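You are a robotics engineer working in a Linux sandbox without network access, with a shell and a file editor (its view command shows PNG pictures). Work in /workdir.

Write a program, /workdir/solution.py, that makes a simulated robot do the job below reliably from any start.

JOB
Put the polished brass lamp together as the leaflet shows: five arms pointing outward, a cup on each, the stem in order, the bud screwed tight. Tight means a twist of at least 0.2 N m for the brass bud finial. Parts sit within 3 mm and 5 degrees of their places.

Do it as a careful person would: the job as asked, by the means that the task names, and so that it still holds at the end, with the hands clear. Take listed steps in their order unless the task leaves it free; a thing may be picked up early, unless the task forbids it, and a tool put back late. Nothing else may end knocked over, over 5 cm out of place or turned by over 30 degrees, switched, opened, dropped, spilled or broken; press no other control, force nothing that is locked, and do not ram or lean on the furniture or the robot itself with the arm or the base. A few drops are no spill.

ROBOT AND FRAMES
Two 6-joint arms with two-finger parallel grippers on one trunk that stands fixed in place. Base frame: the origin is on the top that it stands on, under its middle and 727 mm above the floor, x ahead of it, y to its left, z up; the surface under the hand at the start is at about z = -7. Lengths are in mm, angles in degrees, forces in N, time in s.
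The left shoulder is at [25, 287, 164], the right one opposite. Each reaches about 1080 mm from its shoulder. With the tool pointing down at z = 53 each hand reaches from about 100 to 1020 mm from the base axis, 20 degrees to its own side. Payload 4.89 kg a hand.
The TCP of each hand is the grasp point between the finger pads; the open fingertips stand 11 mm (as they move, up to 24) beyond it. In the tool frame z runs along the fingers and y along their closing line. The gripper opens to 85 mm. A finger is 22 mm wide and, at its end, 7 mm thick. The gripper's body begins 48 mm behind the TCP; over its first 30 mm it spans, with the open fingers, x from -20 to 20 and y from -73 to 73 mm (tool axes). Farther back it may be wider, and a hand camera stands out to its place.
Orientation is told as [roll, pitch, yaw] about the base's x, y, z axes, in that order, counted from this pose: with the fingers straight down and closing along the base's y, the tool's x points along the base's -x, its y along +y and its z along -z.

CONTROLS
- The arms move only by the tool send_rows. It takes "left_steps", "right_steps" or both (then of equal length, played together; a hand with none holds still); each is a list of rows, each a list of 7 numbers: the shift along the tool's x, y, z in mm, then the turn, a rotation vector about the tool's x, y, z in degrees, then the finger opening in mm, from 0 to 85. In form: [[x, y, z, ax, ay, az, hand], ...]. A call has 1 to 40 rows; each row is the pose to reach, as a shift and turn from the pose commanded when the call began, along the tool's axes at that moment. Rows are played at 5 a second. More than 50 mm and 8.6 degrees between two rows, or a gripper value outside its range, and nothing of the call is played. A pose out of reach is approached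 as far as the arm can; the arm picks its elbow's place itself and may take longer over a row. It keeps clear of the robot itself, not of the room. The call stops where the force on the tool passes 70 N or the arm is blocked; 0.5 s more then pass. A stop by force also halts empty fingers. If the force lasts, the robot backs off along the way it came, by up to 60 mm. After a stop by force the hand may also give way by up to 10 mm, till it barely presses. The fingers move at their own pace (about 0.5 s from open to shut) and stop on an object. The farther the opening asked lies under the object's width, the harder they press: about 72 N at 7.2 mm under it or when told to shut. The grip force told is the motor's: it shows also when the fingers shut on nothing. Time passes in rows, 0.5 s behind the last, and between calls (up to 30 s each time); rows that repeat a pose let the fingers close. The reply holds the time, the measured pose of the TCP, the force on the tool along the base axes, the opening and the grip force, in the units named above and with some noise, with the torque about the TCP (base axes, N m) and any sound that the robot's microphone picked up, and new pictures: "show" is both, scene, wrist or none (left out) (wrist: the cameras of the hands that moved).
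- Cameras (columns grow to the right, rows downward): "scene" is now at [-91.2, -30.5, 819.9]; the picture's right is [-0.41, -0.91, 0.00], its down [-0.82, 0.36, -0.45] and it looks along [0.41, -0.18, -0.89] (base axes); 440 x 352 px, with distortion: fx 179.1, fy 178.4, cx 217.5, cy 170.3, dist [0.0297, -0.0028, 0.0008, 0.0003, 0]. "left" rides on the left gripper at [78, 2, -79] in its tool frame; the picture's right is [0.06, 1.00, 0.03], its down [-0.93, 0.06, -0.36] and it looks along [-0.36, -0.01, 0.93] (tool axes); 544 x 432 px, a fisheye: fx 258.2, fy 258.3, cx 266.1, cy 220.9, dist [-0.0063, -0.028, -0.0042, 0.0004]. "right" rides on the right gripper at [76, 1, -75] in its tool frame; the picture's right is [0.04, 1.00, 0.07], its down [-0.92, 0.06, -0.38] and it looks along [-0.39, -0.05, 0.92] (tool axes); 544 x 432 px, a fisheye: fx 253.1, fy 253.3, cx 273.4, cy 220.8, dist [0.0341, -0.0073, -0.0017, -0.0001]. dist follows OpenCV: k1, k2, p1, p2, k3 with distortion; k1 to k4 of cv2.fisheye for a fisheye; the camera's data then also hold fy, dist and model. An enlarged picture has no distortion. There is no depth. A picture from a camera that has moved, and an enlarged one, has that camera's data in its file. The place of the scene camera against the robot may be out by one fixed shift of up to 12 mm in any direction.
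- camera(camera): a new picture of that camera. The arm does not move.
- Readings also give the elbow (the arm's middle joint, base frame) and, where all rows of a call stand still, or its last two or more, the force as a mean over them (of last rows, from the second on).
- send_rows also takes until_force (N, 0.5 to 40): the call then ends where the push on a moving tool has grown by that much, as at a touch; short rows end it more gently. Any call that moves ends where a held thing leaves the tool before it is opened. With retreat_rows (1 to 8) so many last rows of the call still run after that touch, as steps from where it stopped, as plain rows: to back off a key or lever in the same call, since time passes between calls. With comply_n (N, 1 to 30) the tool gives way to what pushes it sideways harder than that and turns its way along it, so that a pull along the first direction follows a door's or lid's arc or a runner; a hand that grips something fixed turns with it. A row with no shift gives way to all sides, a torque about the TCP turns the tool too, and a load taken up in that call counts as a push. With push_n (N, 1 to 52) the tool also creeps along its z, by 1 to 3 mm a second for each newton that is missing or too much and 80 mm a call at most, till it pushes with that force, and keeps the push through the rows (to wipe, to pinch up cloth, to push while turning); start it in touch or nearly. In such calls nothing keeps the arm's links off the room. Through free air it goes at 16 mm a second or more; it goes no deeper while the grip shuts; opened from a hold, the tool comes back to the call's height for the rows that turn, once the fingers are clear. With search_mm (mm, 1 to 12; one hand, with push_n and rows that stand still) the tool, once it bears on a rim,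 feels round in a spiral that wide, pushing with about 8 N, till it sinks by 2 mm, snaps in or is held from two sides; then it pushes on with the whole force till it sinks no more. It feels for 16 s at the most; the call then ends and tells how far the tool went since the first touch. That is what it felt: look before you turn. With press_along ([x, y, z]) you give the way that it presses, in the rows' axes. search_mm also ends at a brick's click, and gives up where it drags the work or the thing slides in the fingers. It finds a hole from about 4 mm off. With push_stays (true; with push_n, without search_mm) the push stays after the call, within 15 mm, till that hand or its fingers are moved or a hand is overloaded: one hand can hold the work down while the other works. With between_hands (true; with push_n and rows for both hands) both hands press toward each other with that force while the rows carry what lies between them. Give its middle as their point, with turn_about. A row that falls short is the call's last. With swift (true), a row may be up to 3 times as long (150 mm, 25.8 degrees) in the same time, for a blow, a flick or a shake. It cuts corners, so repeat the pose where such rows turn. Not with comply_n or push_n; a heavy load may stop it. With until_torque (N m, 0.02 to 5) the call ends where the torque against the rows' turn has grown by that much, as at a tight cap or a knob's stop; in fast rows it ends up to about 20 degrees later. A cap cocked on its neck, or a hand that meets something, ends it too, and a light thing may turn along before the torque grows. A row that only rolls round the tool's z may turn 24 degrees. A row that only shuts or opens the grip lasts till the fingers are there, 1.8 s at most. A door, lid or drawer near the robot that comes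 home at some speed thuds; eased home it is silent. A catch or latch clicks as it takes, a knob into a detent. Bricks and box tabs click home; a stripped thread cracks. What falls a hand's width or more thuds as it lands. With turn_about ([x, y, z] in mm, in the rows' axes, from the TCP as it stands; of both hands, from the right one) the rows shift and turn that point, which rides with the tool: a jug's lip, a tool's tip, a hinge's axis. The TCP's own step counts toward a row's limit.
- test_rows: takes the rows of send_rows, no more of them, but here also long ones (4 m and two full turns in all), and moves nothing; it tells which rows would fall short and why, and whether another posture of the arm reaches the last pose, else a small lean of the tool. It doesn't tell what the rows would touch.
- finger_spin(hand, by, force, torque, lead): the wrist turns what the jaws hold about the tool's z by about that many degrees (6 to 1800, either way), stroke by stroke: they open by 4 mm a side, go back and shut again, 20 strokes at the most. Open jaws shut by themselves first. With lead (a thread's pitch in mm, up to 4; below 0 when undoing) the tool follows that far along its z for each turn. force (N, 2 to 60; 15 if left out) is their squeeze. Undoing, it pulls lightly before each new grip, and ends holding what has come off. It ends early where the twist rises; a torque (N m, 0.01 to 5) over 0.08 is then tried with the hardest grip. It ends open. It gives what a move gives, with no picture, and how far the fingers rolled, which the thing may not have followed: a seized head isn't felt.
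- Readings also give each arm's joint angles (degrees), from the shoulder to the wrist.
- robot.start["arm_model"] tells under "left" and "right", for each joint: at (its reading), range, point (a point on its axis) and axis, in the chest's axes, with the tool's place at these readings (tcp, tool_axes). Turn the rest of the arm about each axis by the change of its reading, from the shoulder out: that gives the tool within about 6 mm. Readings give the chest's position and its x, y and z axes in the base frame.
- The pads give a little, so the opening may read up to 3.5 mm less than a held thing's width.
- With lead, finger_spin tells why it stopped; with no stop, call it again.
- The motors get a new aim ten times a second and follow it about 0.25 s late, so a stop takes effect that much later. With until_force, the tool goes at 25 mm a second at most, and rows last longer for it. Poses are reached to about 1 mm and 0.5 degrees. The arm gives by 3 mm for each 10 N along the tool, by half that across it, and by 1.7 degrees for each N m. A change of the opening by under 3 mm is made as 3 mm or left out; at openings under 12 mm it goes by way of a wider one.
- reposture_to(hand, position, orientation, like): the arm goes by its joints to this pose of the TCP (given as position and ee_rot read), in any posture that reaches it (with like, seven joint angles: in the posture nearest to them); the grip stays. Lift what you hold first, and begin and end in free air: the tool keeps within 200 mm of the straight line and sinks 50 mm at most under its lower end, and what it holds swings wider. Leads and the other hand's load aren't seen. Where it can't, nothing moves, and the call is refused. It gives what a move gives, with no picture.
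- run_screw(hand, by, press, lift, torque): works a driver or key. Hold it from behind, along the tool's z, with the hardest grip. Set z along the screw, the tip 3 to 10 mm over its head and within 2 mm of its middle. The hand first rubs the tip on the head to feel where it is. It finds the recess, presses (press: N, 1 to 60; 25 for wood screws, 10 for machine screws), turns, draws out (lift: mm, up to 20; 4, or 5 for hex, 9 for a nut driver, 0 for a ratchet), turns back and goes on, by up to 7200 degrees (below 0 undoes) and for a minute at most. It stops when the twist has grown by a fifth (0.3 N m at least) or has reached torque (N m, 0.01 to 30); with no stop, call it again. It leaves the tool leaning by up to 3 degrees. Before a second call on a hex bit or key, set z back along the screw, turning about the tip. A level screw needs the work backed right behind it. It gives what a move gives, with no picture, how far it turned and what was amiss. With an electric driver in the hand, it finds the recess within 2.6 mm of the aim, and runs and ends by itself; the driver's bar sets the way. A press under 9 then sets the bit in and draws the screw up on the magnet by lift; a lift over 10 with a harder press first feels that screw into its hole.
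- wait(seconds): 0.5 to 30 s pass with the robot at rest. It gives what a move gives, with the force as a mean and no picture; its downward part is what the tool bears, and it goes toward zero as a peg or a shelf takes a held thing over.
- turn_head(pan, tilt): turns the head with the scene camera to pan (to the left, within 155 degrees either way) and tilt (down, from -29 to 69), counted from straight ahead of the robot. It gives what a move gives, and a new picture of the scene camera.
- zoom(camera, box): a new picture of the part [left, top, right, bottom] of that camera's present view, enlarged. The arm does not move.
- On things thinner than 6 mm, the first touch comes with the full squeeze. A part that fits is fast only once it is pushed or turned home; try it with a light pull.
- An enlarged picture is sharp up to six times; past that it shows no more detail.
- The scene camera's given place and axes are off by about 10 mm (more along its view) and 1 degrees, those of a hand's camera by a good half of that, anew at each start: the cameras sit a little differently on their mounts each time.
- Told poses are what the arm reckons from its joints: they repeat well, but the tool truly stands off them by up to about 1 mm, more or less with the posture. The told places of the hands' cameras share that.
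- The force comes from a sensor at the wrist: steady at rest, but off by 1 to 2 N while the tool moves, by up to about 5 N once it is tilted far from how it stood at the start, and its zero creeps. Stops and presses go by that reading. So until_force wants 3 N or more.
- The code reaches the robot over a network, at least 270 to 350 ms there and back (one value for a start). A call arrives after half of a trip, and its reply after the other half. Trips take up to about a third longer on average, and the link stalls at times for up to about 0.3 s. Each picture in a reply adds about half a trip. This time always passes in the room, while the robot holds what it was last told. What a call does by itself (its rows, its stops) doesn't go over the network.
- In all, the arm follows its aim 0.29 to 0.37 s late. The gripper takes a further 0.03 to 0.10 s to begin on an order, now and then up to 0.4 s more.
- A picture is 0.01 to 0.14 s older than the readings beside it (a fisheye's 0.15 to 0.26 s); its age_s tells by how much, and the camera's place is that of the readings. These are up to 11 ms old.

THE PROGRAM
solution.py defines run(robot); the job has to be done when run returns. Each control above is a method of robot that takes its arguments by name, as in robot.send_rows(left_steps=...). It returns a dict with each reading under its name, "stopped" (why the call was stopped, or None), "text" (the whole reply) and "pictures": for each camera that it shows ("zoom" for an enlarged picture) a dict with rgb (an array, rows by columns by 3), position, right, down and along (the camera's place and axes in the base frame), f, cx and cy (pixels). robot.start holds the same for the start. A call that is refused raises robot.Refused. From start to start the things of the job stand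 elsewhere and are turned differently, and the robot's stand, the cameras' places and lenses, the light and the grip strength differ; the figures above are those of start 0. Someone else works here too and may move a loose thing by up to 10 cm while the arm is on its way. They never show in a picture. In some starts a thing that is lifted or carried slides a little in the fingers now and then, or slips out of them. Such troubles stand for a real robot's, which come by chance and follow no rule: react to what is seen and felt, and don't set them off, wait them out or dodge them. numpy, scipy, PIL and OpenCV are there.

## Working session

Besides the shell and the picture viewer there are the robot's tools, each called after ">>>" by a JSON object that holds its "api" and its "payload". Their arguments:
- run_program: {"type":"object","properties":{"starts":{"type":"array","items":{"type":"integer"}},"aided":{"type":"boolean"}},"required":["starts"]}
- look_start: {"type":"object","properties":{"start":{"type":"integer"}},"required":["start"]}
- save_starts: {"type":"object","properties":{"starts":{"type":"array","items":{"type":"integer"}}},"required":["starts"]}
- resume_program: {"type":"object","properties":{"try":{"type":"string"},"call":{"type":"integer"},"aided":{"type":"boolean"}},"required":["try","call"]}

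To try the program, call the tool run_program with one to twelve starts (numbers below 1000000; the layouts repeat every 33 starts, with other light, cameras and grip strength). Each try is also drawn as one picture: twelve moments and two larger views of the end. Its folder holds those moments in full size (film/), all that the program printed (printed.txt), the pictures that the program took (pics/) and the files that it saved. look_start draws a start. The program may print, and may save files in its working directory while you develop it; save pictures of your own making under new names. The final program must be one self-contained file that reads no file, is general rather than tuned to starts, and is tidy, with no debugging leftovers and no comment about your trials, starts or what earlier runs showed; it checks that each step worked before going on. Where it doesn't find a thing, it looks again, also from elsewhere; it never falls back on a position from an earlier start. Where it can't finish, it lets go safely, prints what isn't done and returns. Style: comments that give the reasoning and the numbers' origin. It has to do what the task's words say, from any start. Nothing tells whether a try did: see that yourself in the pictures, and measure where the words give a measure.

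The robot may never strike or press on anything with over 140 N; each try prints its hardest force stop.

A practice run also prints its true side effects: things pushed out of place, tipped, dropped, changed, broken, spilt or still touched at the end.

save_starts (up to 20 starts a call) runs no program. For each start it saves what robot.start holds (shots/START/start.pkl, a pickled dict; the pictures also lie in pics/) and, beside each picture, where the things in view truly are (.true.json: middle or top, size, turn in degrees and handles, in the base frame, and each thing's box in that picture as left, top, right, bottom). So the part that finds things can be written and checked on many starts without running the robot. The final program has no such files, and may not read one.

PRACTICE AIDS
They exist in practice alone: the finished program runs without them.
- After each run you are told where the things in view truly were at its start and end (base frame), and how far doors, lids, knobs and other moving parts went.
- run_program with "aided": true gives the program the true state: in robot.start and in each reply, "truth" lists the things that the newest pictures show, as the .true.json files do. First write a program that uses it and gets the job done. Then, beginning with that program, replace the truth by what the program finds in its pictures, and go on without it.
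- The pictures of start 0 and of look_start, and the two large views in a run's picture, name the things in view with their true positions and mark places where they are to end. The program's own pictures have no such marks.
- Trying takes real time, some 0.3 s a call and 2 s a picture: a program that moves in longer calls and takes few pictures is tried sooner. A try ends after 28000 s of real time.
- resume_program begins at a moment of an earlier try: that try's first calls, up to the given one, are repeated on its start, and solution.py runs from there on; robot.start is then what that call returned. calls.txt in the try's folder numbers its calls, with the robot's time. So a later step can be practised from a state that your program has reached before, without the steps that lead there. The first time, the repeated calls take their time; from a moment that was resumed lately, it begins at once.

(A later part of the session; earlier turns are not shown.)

>>> {"api": "run_program", "payload": {"starts": [9901,9903,9905,9908,9911,9912,9915,9917,9920,9923,9927,9931]}}

```text
start 9901: the program ran to its end; ended at 1194 s after 439 calls; force stops 0; side effects: none; picture: runs/048_start9901/film.png
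truly, at the start (base frame, mm): branch lamp foot middle [235.0, -19.0, 140.0], turned -75.0 degrees; brass lamp arm middle [197.0, 221.0, 44.0], turned 98.0 degrees; brass lamp arm middle [252.0, 229.0, 44.0], turned 98.0 degrees; brass lamp arm middle [307.0, 237.0, 44.0], turned 98.0 degrees; brass lamp arm middle [363.0, 245.0, 44.0], turned 98.0 degrees; brass lamp arm middle [418.0, 253.0, 44.0], turned 98.0 degrees; small oil cup middle [98.0, 286.0, 11.0], turned 32.0 degrees; small oil cup middle [262.0, -335.0, 20.0], turned 30.0 degrees; small oil cup middle [396.0, 412.0, 20.0], turned 56.0 degrees; small oil cup middle [241.0, 436.0, 14.0], turned 119.0 degrees; small oil cup middle [383.0, 338.0, 20.0], turned -146.0 degrees; brass bell piece middle [288.0, 328.0, 20.0], turned 160.0 degrees; brass ball piece middle [365.0, 135.0, 21.0], turned 49.0 degrees; brass column middle [162.0, -130.0, 13.0], turned 98.0 degrees; large oil bowl middle [414.0, -237.0, 24.0], turned 22.0 degrees; brass collar middle [515.0, -224.0, 15.0], turned -91.0 degrees
truly, at the end (base frame, mm): branch lamp foot middle [236.0, -19.0, 140.0], turned -75.0 degrees; brass lamp arm middle [232.0, -89.0, 109.0], turned -93.0 degrees; brass lamp arm middle [301.0, -44.0, 109.0], turned -21.0 degrees; brass lamp arm middle [168.0, -37.0, 109.0], turned -165.0 degrees; brass lamp arm middle [279.0, 35.0, 109.0], turned 51.0 degrees; brass lamp arm middle [198.0, 39.0, 109.0], turned 123.0 degrees; small oil cup middle [302.0, 63.0, 135.0], turned 178.0 degrees; small oil cup middle [134.0, -47.0, 135.0], turned 125.0 degrees; small oil cup middle [335.0, -57.0, 135.0], turned -66.0 degrees; small oil cup middle [179.0, 70.0, 135.0], turned -134.0 degrees; small oil cup middle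 [230.0, -125.0, 135.0], turned 122.0 degrees; brass bell piece middle [236.0, -19.0, 118.0], turned 158.0 degrees; brass ball piece middle [236.0, -19.0, 145.0], turned 57.0 degrees; brass column middle [235.0, -19.0, 185.0], turned 45.0 degrees; large oil bowl middle [236.0, -19.0, 228.0], turned 61.0 degrees; brass collar middle [236.0, -19.0, 253.0], turned -42.0 degrees
The lamp is together.

start 9903: the program ran to its end; ended at 1153 s after 414 calls; force stops 0; side effects: none; picture: runs/048_start9903/film.png
truly, at the start (base frame, mm): branch lamp foot middle [314.0, -148.0, 136.0], turned 17.0 degrees; brass lamp arm middle [159.0, 102.0, 40.0], turned 97.0 degrees; brass lamp arm middle [214.0, 109.0, 40.0], turned 97.0 degrees; brass lamp arm middle [270.0, 116.0, 40.0], turned 97.0 degrees; brass lamp arm middle [325.0, 123.0, 40.0], turned 97.0 degrees; brass lamp arm middle [381.0, 130.0, 40.0], turned 97.0 degrees; small oil cup middle [55.0, 187.0, 7.0], turned -37.0 degrees; small oil cup middle [253.0, 284.0, 16.0], turned 54.0 degrees; small oil cup middle [416.0, -48.0, 16.0], turned 131.0 degrees; small oil cup middle [346.0, 282.0, 16.0], turned -107.0 degrees; small oil cup middle [310.0, -15.0, 16.0], turned -4.0 degrees; brass bell piece middle [174.0, -384.0, 13.0], turned -29.0 degrees; brass ball piece middle [166.0, -63.0, 17.0], turned -98.0 degrees; brass column middle [325.0, -396.0, 29.0], turned 50.0 degrees; large oil bowl middle [455.0, -473.0, 20.0], turned -178.0 degrees; brass collar middle [181.0, -145.0, 11.0], turned -83.0 degrees
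truly, at the end (base frame, mm): branch lamp foot middle [314.0, -147.0, 136.0], turned 17.0 degrees; brass lamp arm middle [337.0, -81.0, 104.0], turned 71.0 degrees; brass lamp arm middle [383.0, -149.0, 104.0], turned -1.0 degrees; brass lamp arm middle [334.0, -214.0, 104.0], turned -73.0 degrees; brass lamp arm middle [257.0, -186.0, 104.0], turned -145.0 degrees; brass lamp arm middle [259.0, -105.0, 104.0], turned 143.0 degrees; small oil cup middle [420.0, -149.0, 131.0], turned -79.0 degrees; small oil cup middle [230.0, -83.0, 131.0], turned -64.0 degrees; small oil cup middle [345.0, -249.0, 131.0], turned 69.0 degrees; small oil cup middle [227.0, -208.0, 131.0], turned 152.0 degrees; small oil cup middle [349.0, -47.0, 131.0], turned 67.0 degrees; brass bell piece middle [314.0, -146.0, 114.0], turned -81.0 degrees; brass ball piece middle [314.0, -146.0, 141.0], turned 55.0 degrees; brass column middle [314.0, -147.0, 181.0], turned 97.0 degrees; large oil bowl middle [314.0, -147.0, 224.0], turned -119.0 degrees; brass collar middle [313.0, -147.0, 248.0], turned -94.0 degrees
The lamp is together.

start 9905: the program ran to its end; ended at 1284 s after 446 calls; force stops 0; side effects: none; picture: runs/048_start9905/film.png
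truly, at the start (base frame, mm): branch lamp foot middle [251.0, -73.0, 135.0], turned -41.0 degrees; brass lamp arm middle [159.0, 164.0, 39.0], turned 98.0 degrees; brass lamp arm middle [214.0, 172.0, 39.0], turned 98.0 degrees; brass lamp arm middle [269.0, 180.0, 39.0], turned 98.0 degrees; brass lamp arm middle [325.0, 188.0, 39.0], turned 98.0 degrees; brass lamp arm middle [380.0, 196.0, 39.0], turned 98.0 degrees; small oil cup middle [109.0, 283.0, 15.0], turned 141.0 degrees; small oil cup middle [400.0, -92.0, 15.0], turned 154.0 degrees; small oil cup middle [278.0, 342.0, 15.0], turned -3.0 degrees; small oil cup middle [245.0, 69.0, 15.0], turned 95.0 degrees; small oil cup middle [337.0, 324.0, 15.0], turned -80.0 degrees; brass bell piece middle [198.0, 292.0, 15.0], turned -21.0 degrees; brass ball piece middle [228.0, -288.0, 16.0], turned 59.0 degrees; brass column middle [396.0, -421.0, 28.0], turned -54.0 degrees; large oil bowl middle [410.0, -339.0, 19.0], turned -115.0 degrees; brass collar middle [487.0, -322.0, 10.0], turned -4.0 degrees
truly, at the end (base frame, mm): branch lamp foot middle [252.0, -73.0, 135.0], turned -41.0 degrees; brass lamp arm middle [287.0, -132.0, 104.0], turned -59.0 degrees; brass lamp arm middle [206.0, -125.0, 104.0], turned -131.0 degrees; brass lamp arm middle [188.0, -45.0, 104.0], turned 157.0 degrees; brass lamp arm middle [258.0, -3.0, 104.0], turned 85.0 degrees; small oil cup middle [155.0, -31.0, 130.0], turned 8.0 degrees; small oil cup middle [306.0, -163.0, 130.0], turned 126.0 degrees; small oil cup middle [355.0, -50.0, 130.0], turned 31.0 degrees; small oil cup middle [262.0, 33.0, 130.0], turned 21.0 degrees; small oil cup middle [182.0, -153.0, 130.0], turned 9.0 degrees; brass bell piece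 middle [252.0, -72.0, 113.0], turned 138.0 degrees; brass ball piece middle [251.0, -72.0, 140.0], turned 100.0 degrees; brass column middle [252.0, -73.0, 180.0], turned -13.0 degrees; large oil bowl middle [252.0, -73.0, 223.0], turned -92.0 degrees; brass collar middle [252.0, -73.0, 248.0], turned 29.0 degrees; brass bud finial middle [252.0, -73.0, 287.0], turned -135.0 degrees
The lamp is together.

start 9908: the program ran to its end; ended at 1143 s after 443 calls; force stops 0; side effects: none; picture: runs/048_start9908/film.png
truly, at the start (base frame, mm): branch lamp foot middle [357.0, -38.0, 137.0], turned -174.0 degrees; brass lamp arm middle [195.0, 92.0, 41.0], turned 102.0 degrees; brass lamp arm middle [250.0, 103.0, 41.0], turned 102.0 degrees; brass lamp arm middle [305.0, 114.0, 41.0], turned 102.0 degrees; brass lamp arm middle [359.0, 126.0, 41.0], turned 102.0 degrees; brass lamp arm middle [414.0, 138.0, 41.0], turned 102.0 degrees; small oil cup middle [48.0, 203.0, 8.0], turned -95.0 degrees; small oil cup middle [417.0, -175.0, 17.0], turned -38.0 degrees; small oil cup middle [355.0, 280.0, 17.0], turned -60.0 degrees; small oil cup middle [368.0, 206.0, 17.0], turned -33.0 degrees; small oil cup middle [199.0, 0.0, 17.0], turned 91.0 degrees; brass bell piece middle [311.0, -439.0, 17.0], turned -16.0 degrees; brass ball piece middle [210.0, 231.0, 18.0], turned 21.0 degrees; brass column middle [343.0, -368.0, 30.0], turned 104.0 degrees; large oil bowl middle [233.0, -275.0, 21.0], turned 157.0 degrees; brass collar middle [409.0, -495.0, 12.0], turned 124.0 degrees
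truly, at the end (base frame, mm): branch lamp foot middle [357.0, -39.0, 137.0], turned -170.0 degrees; brass lamp arm middle [345.0, 29.0, 105.0], turned 100.0 degrees; brass lamp arm middle [418.0, -6.0, 105.0], turned 28.0 degrees; brass lamp arm middle [407.0, -87.0, 105.0], turned -44.0 degrees; brass lamp arm middle [327.0, -102.0, 105.0], turned -116.0 degrees; brass lamp arm middle [288.0, -30.0, 105.0], turned 172.0 degrees; small oil cup middle [253.0, -25.0, 132.0], turned 146.0 degrees; small oil cup middle [339.0, 65.0, 132.0], turned -35.0 degrees; small oil cup middle [450.0, 10.0, 132.0], turned 147.0 degrees; small oil cup middle [434.0, -112.0, 132.0], turned 17.0 degrees; small oil cup middle [311.0, -135.0, 132.0], turned 43.0 degrees; brass bell piece middle [358.0, -39.0, 115.0], turned -123.0 degrees; brass ball piece middle [357.0, -40.0, 142.0], turned -170.0 degrees; brass column middle [357.0, -39.0, 182.0], turned 163.0 degrees; large oil bowl middle [357.0, -39.0, 224.0], turned -171.0 degrees; brass collar middle [357.0, -39.0, 249.0], turned -158.0 degrees
Trouble: the cup was not seen where it was let go.
The lamp is together.

start 9911: the program ran to its end; ended at 1271 s after 451 calls; force stops 0; side effects: none; picture: runs/048_start9911/film.png
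truly, at the start (base frame, mm): branch lamp foot middle [483.0, 484.0, 140.0], turned -130.0 degrees; brass lamp arm middle [456.0, 658.0, 44.0], turned 60.0 degrees; brass lamp arm middle [504.0, 630.0, 44.0], turned 60.0 degrees; brass lamp arm middle [552.0, 602.0, 44.0], turned 60.0 degrees; brass lamp arm middle [601.0, 574.0, 44.0], turned 60.0 degrees; brass lamp arm middle [649.0, 546.0, 44.0], turned 60.0 degrees; small oil cup middle [341.0, 827.0, 10.0], turned -40.0 degrees; small oil cup middle [592.0, 753.0, 19.0], turned 33.0 degrees; small oil cup middle [730.0, 673.0, 19.0], turned 157.0 degrees; small oil cup middle [239.0, 239.0, 19.0], turned 141.0 degrees; small oil cup middle [579.0, 698.0, 19.0], turned 5.0 degrees; brass bell piece middle [390.0, 592.0, 19.0], turned 82.0 degrees; brass ball piece middle [590.0, 440.0, 20.0], turned -85.0 degrees; brass column middle [327.0, 154.0, 32.0], turned -61.0 degrees; large oil bowl middle [416.0, 95.0, 23.0], turned 172.0 degrees; brass collar middle [285.0, 415.0, 14.0], turned 167.0 degrees
truly, at the end (base frame, mm): branch lamp foot middle [483.0, 484.0, 140.0], turned -130.0 degrees; brass lamp arm middle [509.0, 549.0, 108.0], turned 68.0 degrees; brass lamp arm middle [500.0, 417.0, 108.0], turned -76.0 degrees; brass lamp arm middle [424.0, 448.0, 108.0], turned -148.0 degrees; brass lamp arm middle [430.0, 529.0, 108.0], turned 140.0 degrees; brass lamp arm middle [553.0, 480.0, 108.0], turned -4.0 degrees; small oil cup middle [588.0, 478.0, 135.0], turned -37.0 degrees; small oil cup middle [403.0, 553.0, 135.0], turned -16.0 degrees; small oil cup middle [508.0, 382.0, 135.0], turned -170.0 degrees; small oil cup middle [523.0, 582.0, 135.0], turned -71.0 degrees; small oil cup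 middle [394.0, 429.0, 135.0], turned -2.0 degrees; brass bell piece middle [483.0, 485.0, 117.0], turned 38.0 degrees; brass ball piece middle [484.0, 484.0, 144.0], turned -179.0 degrees; brass column middle [484.0, 484.0, 184.0], turned 0.0 degrees; large oil bowl middle [484.0, 485.0, 227.0], turned -132.0 degrees; brass collar middle [483.0, 484.0, 252.0], turned 83.0 degrees
Trouble: the column slipped out of the fingers.
Trouble: the cup slipped out of the fingers.
The lamp is together.

start 9912: the program ran to its end; ended at 1186 s after 443 calls; force stops 0; side effects: none; picture: runs/048_start9912/film.png
truly, at the start (base frame, mm): branch lamp foot middle [214.0, -69.0, 140.0], turned -117.0 degrees; brass lamp arm middle [267.0, 163.0, 45.0], turned 82.0 degrees; brass lamp arm middle [323.0, 155.0, 45.0], turned 82.0 degrees; brass lamp arm middle [378.0, 147.0, 45.0], turned 82.0 degrees; brass lamp arm middle [434.0, 139.0, 45.0], turned 82.0 degrees; brass lamp arm middle [489.0, 131.0, 45.0], turned 82.0 degrees; small oil cup middle [295.0, 283.0, 20.0], turned 149.0 degrees; small oil cup middle [359.0, 280.0, 20.0], turned 99.0 degrees; small oil cup middle [303.0, 66.0, 20.0], turned 138.0 degrees; small oil cup middle [483.0, -81.0, 20.0], turned -127.0 degrees; small oil cup middle [420.0, 308.0, 20.0], turned 109.0 degrees; brass bell piece middle [120.0, -296.0, 11.0], turned 4.0 degrees; brass ball piece middle [527.0, 272.0, 21.0], turned 168.0 degrees; brass column middle [276.0, -281.0, 33.0], turned -4.0 degrees; large oil bowl middle [389.0, -309.0, 24.0], turned 57.0 degrees; brass collar middle [370.0, 37.0, 15.0], turned 123.0 degrees
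truly, at the end (base frame, mm): branch lamp foot middle [215.0, -68.0, 140.0], turned -117.0 degrees; brass lamp arm middle [246.0, -130.0, 109.0], turned -63.0 degrees; brass lamp arm middle [166.0, -117.0, 109.0], turned -135.0 degrees; brass lamp arm middle [284.0, -57.0, 109.0], turned 9.0 degrees; brass lamp arm middle [154.0, -36.0, 109.0], turned 153.0 degrees; brass lamp arm middle [227.0, 0.0, 109.0], turned 81.0 degrees; small oil cup middle [233.0, 36.0, 135.0], turned 9.0 degrees; small oil cup middle [122.0, -20.0, 135.0], turned -155.0 degrees; small oil cup middle [319.0, -52.0, 135.0], turned 74.0 degrees; small oil cup middle [263.0, -162.0, 135.0], turned -164.0 degrees; small oil cup middle [141.0, -143.0, 135.0], turned -168.0 degrees; brass bell piece middle [215.0, -68.0, 118.0], turned -126.0 degrees; brass ball piece middle [216.0, -68.0, 145.0], turned -14.0 degrees; brass column middle [215.0, -68.0, 185.0], turned -113.0 degrees; large oil bowl middle [215.0, -68.0, 228.0], turned 95.0 degrees; brass collar middle [215.0, -68.0, 253.0], turned 91.0 degrees
The lamp is together.

start 9915: the program ran to its end; ended at 1300 s after 481 calls; force stops 0; side effects: none; picture: runs/048_start9915/film.png
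truly, at the start (base frame, mm): branch lamp foot middle [299.0, -200.0, 139.0], turned -106.0 degrees; brass lamp arm middle [211.0, 83.0, 44.0], turned 89.0 degrees; brass lamp arm middle [267.0, 81.0, 44.0], turned 89.0 degrees; brass lamp arm middle [323.0, 80.0, 44.0], turned 89.0 degrees; brass lamp arm middle [379.0, 79.0, 44.0], turned 89.0 degrees; brass lamp arm middle [435.0, 78.0, 44.0], turned 89.0 degrees; small oil cup middle [187.0, 167.0, 19.0], turned -108.0 degrees; small oil cup middle [269.0, 241.0, 19.0], turned -160.0 degrees; small oil cup middle [439.0, 173.0, 19.0], turned 105.0 degrees; small oil cup middle [286.0, -36.0, 19.0], turned 129.0 degrees; small oil cup middle [244.0, -532.0, 19.0], turned -106.0 degrees; brass bell piece middle [441.0, -356.0, 19.0], turned -133.0 degrees; brass ball piece middle [363.0, 216.0, 20.0], turned 119.0 degrees; brass column middle [171.0, -358.0, 32.0], turned 39.0 degrees; large oil bowl middle [307.0, -405.0, 23.0], turned -31.0 degrees; brass collar middle [428.0, -470.0, 14.0], turned -26.0 degrees
truly, at the end (base frame, mm): branch lamp foot middle [367.0, -201.0, 139.0], turned -106.0 degrees; brass lamp arm middle [364.0, -132.0, 108.0], turned 93.0 degrees; brass lamp arm middle [432.0, -177.0, 108.0], turned 21.0 degrees; brass lamp arm middle [410.0, -256.0, 108.0], turned -52.0 degrees; brass lamp arm middle [329.0, -260.0, 108.0], turned -124.0 degrees; brass lamp arm middle [300.0, -183.0, 108.0], turned 164.0 degrees; small oil cup middle [433.0, -284.0, 134.0], turned -161.0 degrees; small oil cup middle [466.0, -164.0, 134.0], turned 71.0 degrees; small oil cup middle [309.0, -290.0, 134.0], turned -179.0 degrees; small oil cup middle [265.0, -173.0, 134.0], turned 113.0 degrees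; small oil cup middle [363.0, -96.0, 134.0], turned -9.0 degrees; brass bell piece middle [366.0, -201.0, 117.0], turned -109.0 degrees; brass ball piece middle [367.0, -201.0, 144.0], turned -100.0 degrees; brass column middle [366.0, -202.0, 184.0], turned 30.0 degrees; large oil bowl middle [367.0, -201.0, 227.0], turned 90.0 degrees; brass collar middle [367.0, -201.0, 252.0], turned 14.0 degrees
The lamp is together.

start 9917: the program ran to its end; ended at 1213 s after 444 calls; force stops 0; side effects: none; picture: runs/048_start9917/film.png
truly, at the start (base frame, mm): branch lamp foot middle [212.0, -35.0, 140.0], turned 3.0 degrees; brass lamp arm middle [181.0, 148.0, 44.0], turned 93.0 degrees; brass lamp arm middle [237.0, 151.0, 44.0], turned 93.0 degrees; brass lamp arm middle [293.0, 154.0, 44.0], turned 93.0 degrees; brass lamp arm middle [349.0, 157.0, 44.0], turned 93.0 degrees; brass lamp arm middle [405.0, 160.0, 44.0], turned 93.0 degrees; small oil cup middle [108.0, 244.0, 13.0], turned -15.0 degrees; small oil cup middle [231.0, 363.0, 13.0], turned -58.0 degrees; small oil cup middle [438.0, -58.0, 19.0], turned -73.0 degrees; small oil cup middle [342.0, 255.0, 19.0], turned 33.0 degrees; small oil cup middle [416.0, 306.0, 19.0], turned 50.0 degrees; brass bell piece middle [183.0, -531.0, 10.0], turned -81.0 degrees; brass ball piece middle [319.0, 334.0, 20.0], turned -40.0 degrees; brass column middle [121.0, -211.0, 12.0], turned -87.0 degrees; large oil bowl middle [379.0, -457.0, 23.0], turned 12.0 degrees; brass collar middle [276.0, -366.0, 14.0], turned 158.0 degrees
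truly, at the end (base frame, mm): branch lamp foot middle [212.0, -35.0, 140.0], turned 3.0 degrees; brass lamp arm middle [216.0, -105.0, 108.0], turned -87.0 degrees; brass lamp arm middle [148.0, -60.0, 108.0], turned -159.0 degrees; brass lamp arm middle [280.0, -53.0, 108.0], turned -15.0 degrees; brass lamp arm middle [169.0, 19.0, 108.0], turned 129.0 degrees; brass lamp arm middle [250.0, 23.0, 108.0], turned 57.0 degrees; small oil cup middle [146.0, 46.0, 135.0], turned 119.0 degrees; small oil cup middle [269.0, 53.0, 135.0], turned 42.0 degrees; small oil cup middle [218.0, -141.0, 135.0], turned 71.0 degrees; small oil cup middle [315.0, -62.0, 135.0], turned 179.0 degrees; small oil cup middle [114.0, -73.0, 135.0], turned 31.0 degrees; brass bell piece middle [213.0, -36.0, 117.0], turned -95.0 degrees; brass ball piece middle [213.0, -35.0, 144.0], turned 37.0 degrees; brass column middle [212.0, -35.0, 184.0], turned -137.0 degrees; large oil bowl middle [212.0, -35.0, 227.0], turned 59.0 degrees; brass collar middle [212.0, -36.0, 252.0], turned 174.0 degrees
Trouble: the fingers shut to 0 mm, which is not the bowl's width.
The lamp is together.

start 9920: the program ran to its end; ended at 1178 s after 439 calls; force stops 0; side effects: none; picture: runs/048_start9920/film.png
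truly, at the start (base frame, mm): branch lamp foot middle [310.0, -53.0, 138.0], turned 50.0 degrees; brass lamp arm middle [218.0, 194.0, 43.0], turned 89.0 degrees; brass lamp arm middle [274.0, 193.0, 42.0], turned 89.0 degrees; brass lamp arm middle [330.0, 191.0, 43.0], turned 89.0 degrees; brass lamp arm middle [386.0, 190.0, 43.0], turned 89.0 degrees; brass lamp arm middle [442.0, 188.0, 43.0], turned 89.0 degrees; small oil cup middle [274.0, 103.0, 18.0], turned -118.0 degrees; small oil cup middle [311.0, 281.0, 18.0], turned 129.0 degrees; small oil cup middle [418.0, 348.0, 18.0], turned 100.0 degrees; small oil cup middle [330.0, 362.0, 18.0], turned 169.0 degrees; brass bell piece middle [204.0, -383.0, 18.0], turned -9.0 degrees; brass ball piece middle [488.0, -109.0, 12.0], turned 144.0 degrees; brass column middle [119.0, -252.0, 11.0], turned -91.0 degrees; large oil bowl middle [372.0, -403.0, 22.0], turned 40.0 degrees; brass collar middle [377.0, -268.0, 13.0], turned 134.0 degrees; brass bud finial middle [286.0, -258.0, 20.0], turned -172.0 degrees
truly, at the end (base frame, mm): branch lamp foot middle [310.0, -53.0, 138.0], turned 50.0 degrees; brass lamp arm middle [369.0, -16.0, 107.0], turned 32.0 degrees; brass lamp arm middle [363.0, -97.0, 107.0], turned -40.0 degrees; brass lamp arm middle [284.0, -117.0, 107.0], turned -112.0 degrees; brass lamp arm middle [241.0, -48.0, 107.0], turned 176.0 degrees; brass lamp arm middle [293.0, 15.0, 107.0], turned 104.0 degrees; small oil cup middle [284.0, 50.0, 133.0], turned 90.0 degrees; small oil cup middle [392.0, -120.0, 133.0], turned -178.0 degrees; small oil cup middle [205.0, -46.0, 133.0], turned 84.0 degrees; small oil cup middle [271.0, -150.0, 133.0], turned 177.0 degrees; small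 oil cup middle [400.0, 3.0, 133.0], turned -60.0 degrees; brass bell piece middle [310.0, -52.0, 116.0], turned -145.0 degrees; brass ball piece middle [310.0, -53.0, 143.0], turned -133.0 degrees; brass column middle [310.0, -52.0, 183.0], turned -21.0 degrees; large oil bowl middle [310.0, -53.0, 226.0], turned 102.0 degrees; brass collar middle [310.0, -53.0, 251.0], turned 166.0 degrees
The lamp is together.

start 9923: the program ran to its end; ended at 1275 s after 488 calls; force stops 0; side effects: none; picture: runs/048_start9923/film.png
truly, at the start (base frame, mm): branch lamp foot middle [293.0, 82.0, 141.0], turned 175.0 degrees; brass lamp arm middle [239.0, 322.0, 45.0], turned 82.0 degrees; brass lamp arm middle [294.0, 314.0, 45.0], turned 82.0 degrees; brass lamp arm middle [349.0, 307.0, 45.0], turned 82.0 degrees; brass lamp arm middle [405.0, 299.0, 45.0], turned 83.0 degrees; brass lamp arm middle [460.0, 291.0, 46.0], turned 82.0 degrees; small oil cup middle [167.0, -305.0, 21.0], turned -23.0 degrees; small oil cup middle [358.0, 423.0, 21.0], turned 120.0 degrees; small oil cup middle [250.0, 467.0, 21.0], turned -139.0 degrees; small oil cup middle [165.0, 268.0, 14.0], turned 150.0 degrees; small oil cup middle [348.0, 184.0, 21.0], turned 47.0 degrees; brass bell piece middle [478.0, 369.0, 21.0], turned 20.0 degrees; brass ball piece middle [527.0, -71.0, 13.0], turned -164.0 degrees; brass column middle [158.0, -115.0, 34.0], turned 114.0 degrees; large oil bowl middle [415.0, -217.0, 25.0], turned -127.0 degrees; brass collar middle [327.0, -307.0, 16.0], turned -159.0 degrees
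truly, at the end (base frame, mm): branch lamp foot middle [293.0, 82.0, 141.0], turned 175.0 degrees; brass lamp arm middle [299.0, 151.0, 110.0], turned 85.0 degrees; brass lamp arm middle [329.0, 23.0, 110.0], turned -59.0 degrees; brass lamp arm middle [248.0, 30.0, 110.0], turned -131.0 degrees; brass lamp arm middle [229.0, 109.0, 110.0], turned 157.0 degrees; brass lamp arm middle [361.0, 98.0, 110.0], turned 13.0 degrees; small oil cup middle [348.0, -9.0, 136.0], turned 58.0 degrees; small oil cup middle [225.0, 3.0, 136.0], turned -131.0 degrees; small oil cup middle [396.0, 106.0, 136.0], turned -106.0 degrees; small oil cup middle [302.0, 188.0, 136.0], turned -172.0 degrees; small oil cup middle [197.0, 123.0, 136.0], turned 5.0 degrees; brass bell piece middle [294.0, 82.0, 119.0], turned -29.0 degrees; brass ball piece middle [294.0, 82.0, 146.0], turned 53.0 degrees; brass column middle [294.0, 82.0, 186.0], turned 147.0 degrees; large oil bowl middle [293.0, 82.0, 229.0], turned -114.0 degrees; brass collar middle [293.0, 82.0, 254.0], turned -136.0 degrees
Trouble: the arm lies otherwise than was thought.
The lamp is together.

start 9927: the program ran to its end; ended at 1115 s after 419 calls; force stops 0; side effects: none; picture: runs/048_start9927/film.png
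truly, at the start (base frame, mm): branch lamp foot middle [347.0, -36.0, 138.0], turned -102.0 degrees; brass lamp arm middle [219.0, 164.0, 42.0], turned 95.0 degrees; brass lamp arm middle [275.0, 168.0, 42.0], turned 95.0 degrees; brass lamp arm middle [331.0, 173.0, 42.0], turned 95.0 degrees; brass lamp arm middle [387.0, 178.0, 42.0], turned 95.0 degrees; brass lamp arm middle [442.0, 183.0, 42.0], turned 95.0 degrees; small oil cup middle [65.0, 246.0, 8.0], turned -8.0 degrees; small oil cup middle [487.0, -193.0, 17.0], turned 82.0 degrees; small oil cup middle [268.0, 255.0, 17.0], turned -36.0 degrees; small oil cup middle [336.0, 331.0, 17.0], turned -173.0 degrees; small oil cup middle [433.0, 280.0, 17.0], turned 82.0 degrees; brass bell piece middle [260.0, -301.0, 17.0], turned -95.0 degrees; brass ball piece middle [357.0, 268.0, 18.0], turned 92.0 degrees; brass column middle [364.0, -282.0, 30.0], turned -7.0 degrees; large oil bowl middle [437.0, -391.0, 21.0], turned -54.0 degrees; brass collar middle [244.0, 28.0, 12.0], turned 99.0 degrees
truly, at the end (base frame, mm): branch lamp foot middle [347.0, -36.0, 138.0], turned -102.0 degrees; brass lamp arm middle [410.0, -8.0, 106.0], turned 24.0 degrees; brass lamp arm middle [393.0, -88.0, 106.0], turned -48.0 degrees; brass lamp arm middle [311.0, -96.0, 106.0], turned -120.0 degrees; brass lamp arm middle [279.0, -21.0, 106.0], turned 168.0 degrees; brass lamp arm middle [340.0, 33.0, 106.0], turned 96.0 degrees; small oil cup middle [337.0, 70.0, 133.0], turned -172.0 degrees; small oil cup middle [293.0, -126.0, 133.0], turned 140.0 degrees; small oil cup middle [443.0, 7.0, 133.0], turned 138.0 degrees; small oil cup middle [244.0, -13.0, 133.0], turned -156.0 degrees; small oil cup middle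 [417.0, -115.0, 133.0], turned 82.0 degrees; brass bell piece middle [347.0, -36.0, 115.0], turned 175.0 degrees; brass ball piece middle [347.0, -36.0, 142.0], turned 86.0 degrees; brass column middle [347.0, -35.0, 182.0], turned 57.0 degrees; large oil bowl middle [347.0, -35.0, 225.0], turned -1.0 degrees; brass collar middle [347.0, -35.0, 250.0], turned 143.0 degrees
Trouble: the fingers shut to 0 mm, which is not the column's width.
The lamp is together.

start 9931: the program ran to its end; ended at 1231 s after 454 calls; force stops 0; side effects: none; picture: runs/048_start9931/film.png
truly, at the start (base frame, mm): branch lamp foot middle [316.0, -115.0, 137.0], turned -13.0 degrees; brass lamp arm middle [192.0, 109.0, 41.0], turned 101.0 degrees; brass lamp arm middle [247.0, 119.0, 41.0], turned 101.0 degrees; brass lamp arm middle [302.0, 129.0, 41.0], turned 101.0 degrees; brass lamp arm middle [357.0, 139.0, 41.0], turned 101.0 degrees; brass lamp arm middle [412.0, 150.0, 41.0], turned 101.0 degrees; small oil cup middle [61.0, 154.0, 7.0], turned -149.0 degrees; small oil cup middle [228.0, 287.0, 16.0], turned 37.0 degrees; small oil cup middle [155.0, -15.0, 10.0], turned -94.0 degrees; small oil cup middle [310.0, -503.0, 16.0], turned -63.0 degrees; small oil cup middle [281.0, 297.0, 16.0], turned -176.0 degrees; brass bell piece middle [390.0, 310.0, 16.0], turned 135.0 degrees; brass ball piece middle [561.0, -24.0, 8.0], turned -52.0 degrees; brass column middle [509.0, -451.0, 29.0], turned -27.0 degrees; large oil bowl middle [531.0, -367.0, 20.0], turned -171.0 degrees; brass collar middle [389.0, -328.0, 11.0], turned 162.0 degrees
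truly, at the end (base frame, mm): branch lamp foot middle [316.0, -116.0, 137.0], turned -13.0 degrees; brass lamp arm middle [247.0, -122.0, 105.0], turned -175.0 degrees; brass lamp arm middle [300.0, -183.0, 105.0], turned -103.0 degrees; brass lamp arm middle [375.0, -152.0, 105.0], turned -31.0 degrees; brass lamp arm middle [369.0, -71.0, 105.0], turned 41.0 degrees; brass lamp arm middle [289.0, -51.0, 105.0], turned 113.0 degrees; small oil cup middle [396.0, -47.0, 132.0], turned -124.0 degrees; small oil cup middle [406.0, -171.0, 131.0], turned 56.0 degrees; small oil cup middle [275.0, -18.0, 131.0], turned -51.0 degrees; small oil cup middle [211.0, -125.0, 131.0], turned 61.0 degrees; small oil cup middle [291.0, -219.0, 131.0], turned -140.0 degrees; brass bell piece middle [316.0, -116.0, 114.0], turned -56.0 degrees; brass ball piece middle [316.0, -116.0, 141.0], turned -154.0 degrees; brass column middle [316.0, -116.0, 181.0], turned 20.0 degrees; large oil bowl middle [316.0, -115.0, 224.0], turned -134.0 degrees; brass collar middle [316.0, -116.0, 249.0], turned -160.0 degrees
The lamp is together.
```

```bash
cd /workdir && cp solution.py pics/final_048.py && python3 dev/t41.py 048 9901:236,-19,140 9903:314,-147,136 9905:252,-73,135 9908:357,-39,137 9911:483,484,140 9912:215,-68,140 9915:367,-201,139 9917:212,-35,140 9920:310,-53,138 9923:293,82,141 9927:347,-36,138 9931:316,-116,137; cmp solution.py runs/048_start9901/solution.py && echo same; grep -c finger_spin runs/048_*/calls.txt; grep -h finger_spin runs/048_*/calls.txt | cut -c1-200
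```

```text
9901 2 runs/048_start9901/pics/388_zoom.json 40 4.9 1.0
9903 3 runs/048_start9903/pics/367_zoom.json 40 4.6 1.0
9905 2 runs/048_start9905/pics/404_zoom.json 55 4.7 1.0
9908 2 runs/048_start9908/pics/369_zoom.json 55 4.6 1.0
9911 2 runs/048_start9911/pics/387_zoom.json 40 4.5 1.0
9912 2 runs/048_start9912/pics/404_zoom.json 54 4.7 1.0
9915 2 runs/048_start9915/pics/439_zoom.json 41 4.5 1.0
9917 2 runs/048_start9917/pics/379_zoom.json 55 4.8 1.0
9920 2 runs/048_start9920/pics/363_zoom.json 42 4.4 1.0
9923 2 runs/048_start9923/pics/443_zoom.json 41 4.5 1.0
9927 2 runs/048_start9927/pics/374_zoom.json 53 4.5 1.0
9931 2 runs/048_start9931/pics/389_zoom.json 56 4.5 1.0
same
runs/048_start9901/calls.txt:3
runs/048_start9903/calls.txt:3
runs/048_start9905/calls.txt:3
runs/048_start9908/calls.txt:3
runs/048_start9911/calls.txt:3
runs/048_start9912/calls.txt:3
runs/048_start9915/calls.txt:3
runs/048_start9917/calls.txt:3
runs/048_start9920/calls.txt:3
runs/048_start9923/calls.txt:3
runs/048_start9927/calls.txt:3
runs/048_start9931/calls.txt:3
327 837.1 s finger_spin
329 901.8 s finger_spin
331 939.7 s finger_spin
305 798.1 s finger_spin
307 861.7 s finger_spin
309 900.1 s finger_spin
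338 901.7 s finger_spin
340 966.0 s finger_spin
342 1005.4 s finger_spin
307 750.5 s finger_spin
309 813.4 s finger_spin
311 851.0 s finger_spin
326 895.9 s finger_spin
328 961.3 s finger_spin
330 1000.1 s finger_spin
340 858.9 s finger_spin
342 924.2 s finger_spin
344 962.8 s finger_spin
376 965.8 s finger_spin
378 1030.6 s finger_spin
380 1069.5 s finger_spin
315 795.7 s finger_spin
317 861.5 s finger_spin
319 899.5 s finger_spin
302 753.0 s finger_spin
304 818.8 s finger_spin
306 857.3 s finger_spin
378 926.3 s finger_spin
380 990.8 s finger_spin
382 1027.8 s finger_spin
312 778.9 s finger_spin
314 841.2 s finger_spin
316 878.6 s finger_spin
327 824.0 s finger_spin
329 889.6 s finger_spin
331 928.7 s finger_spin
```

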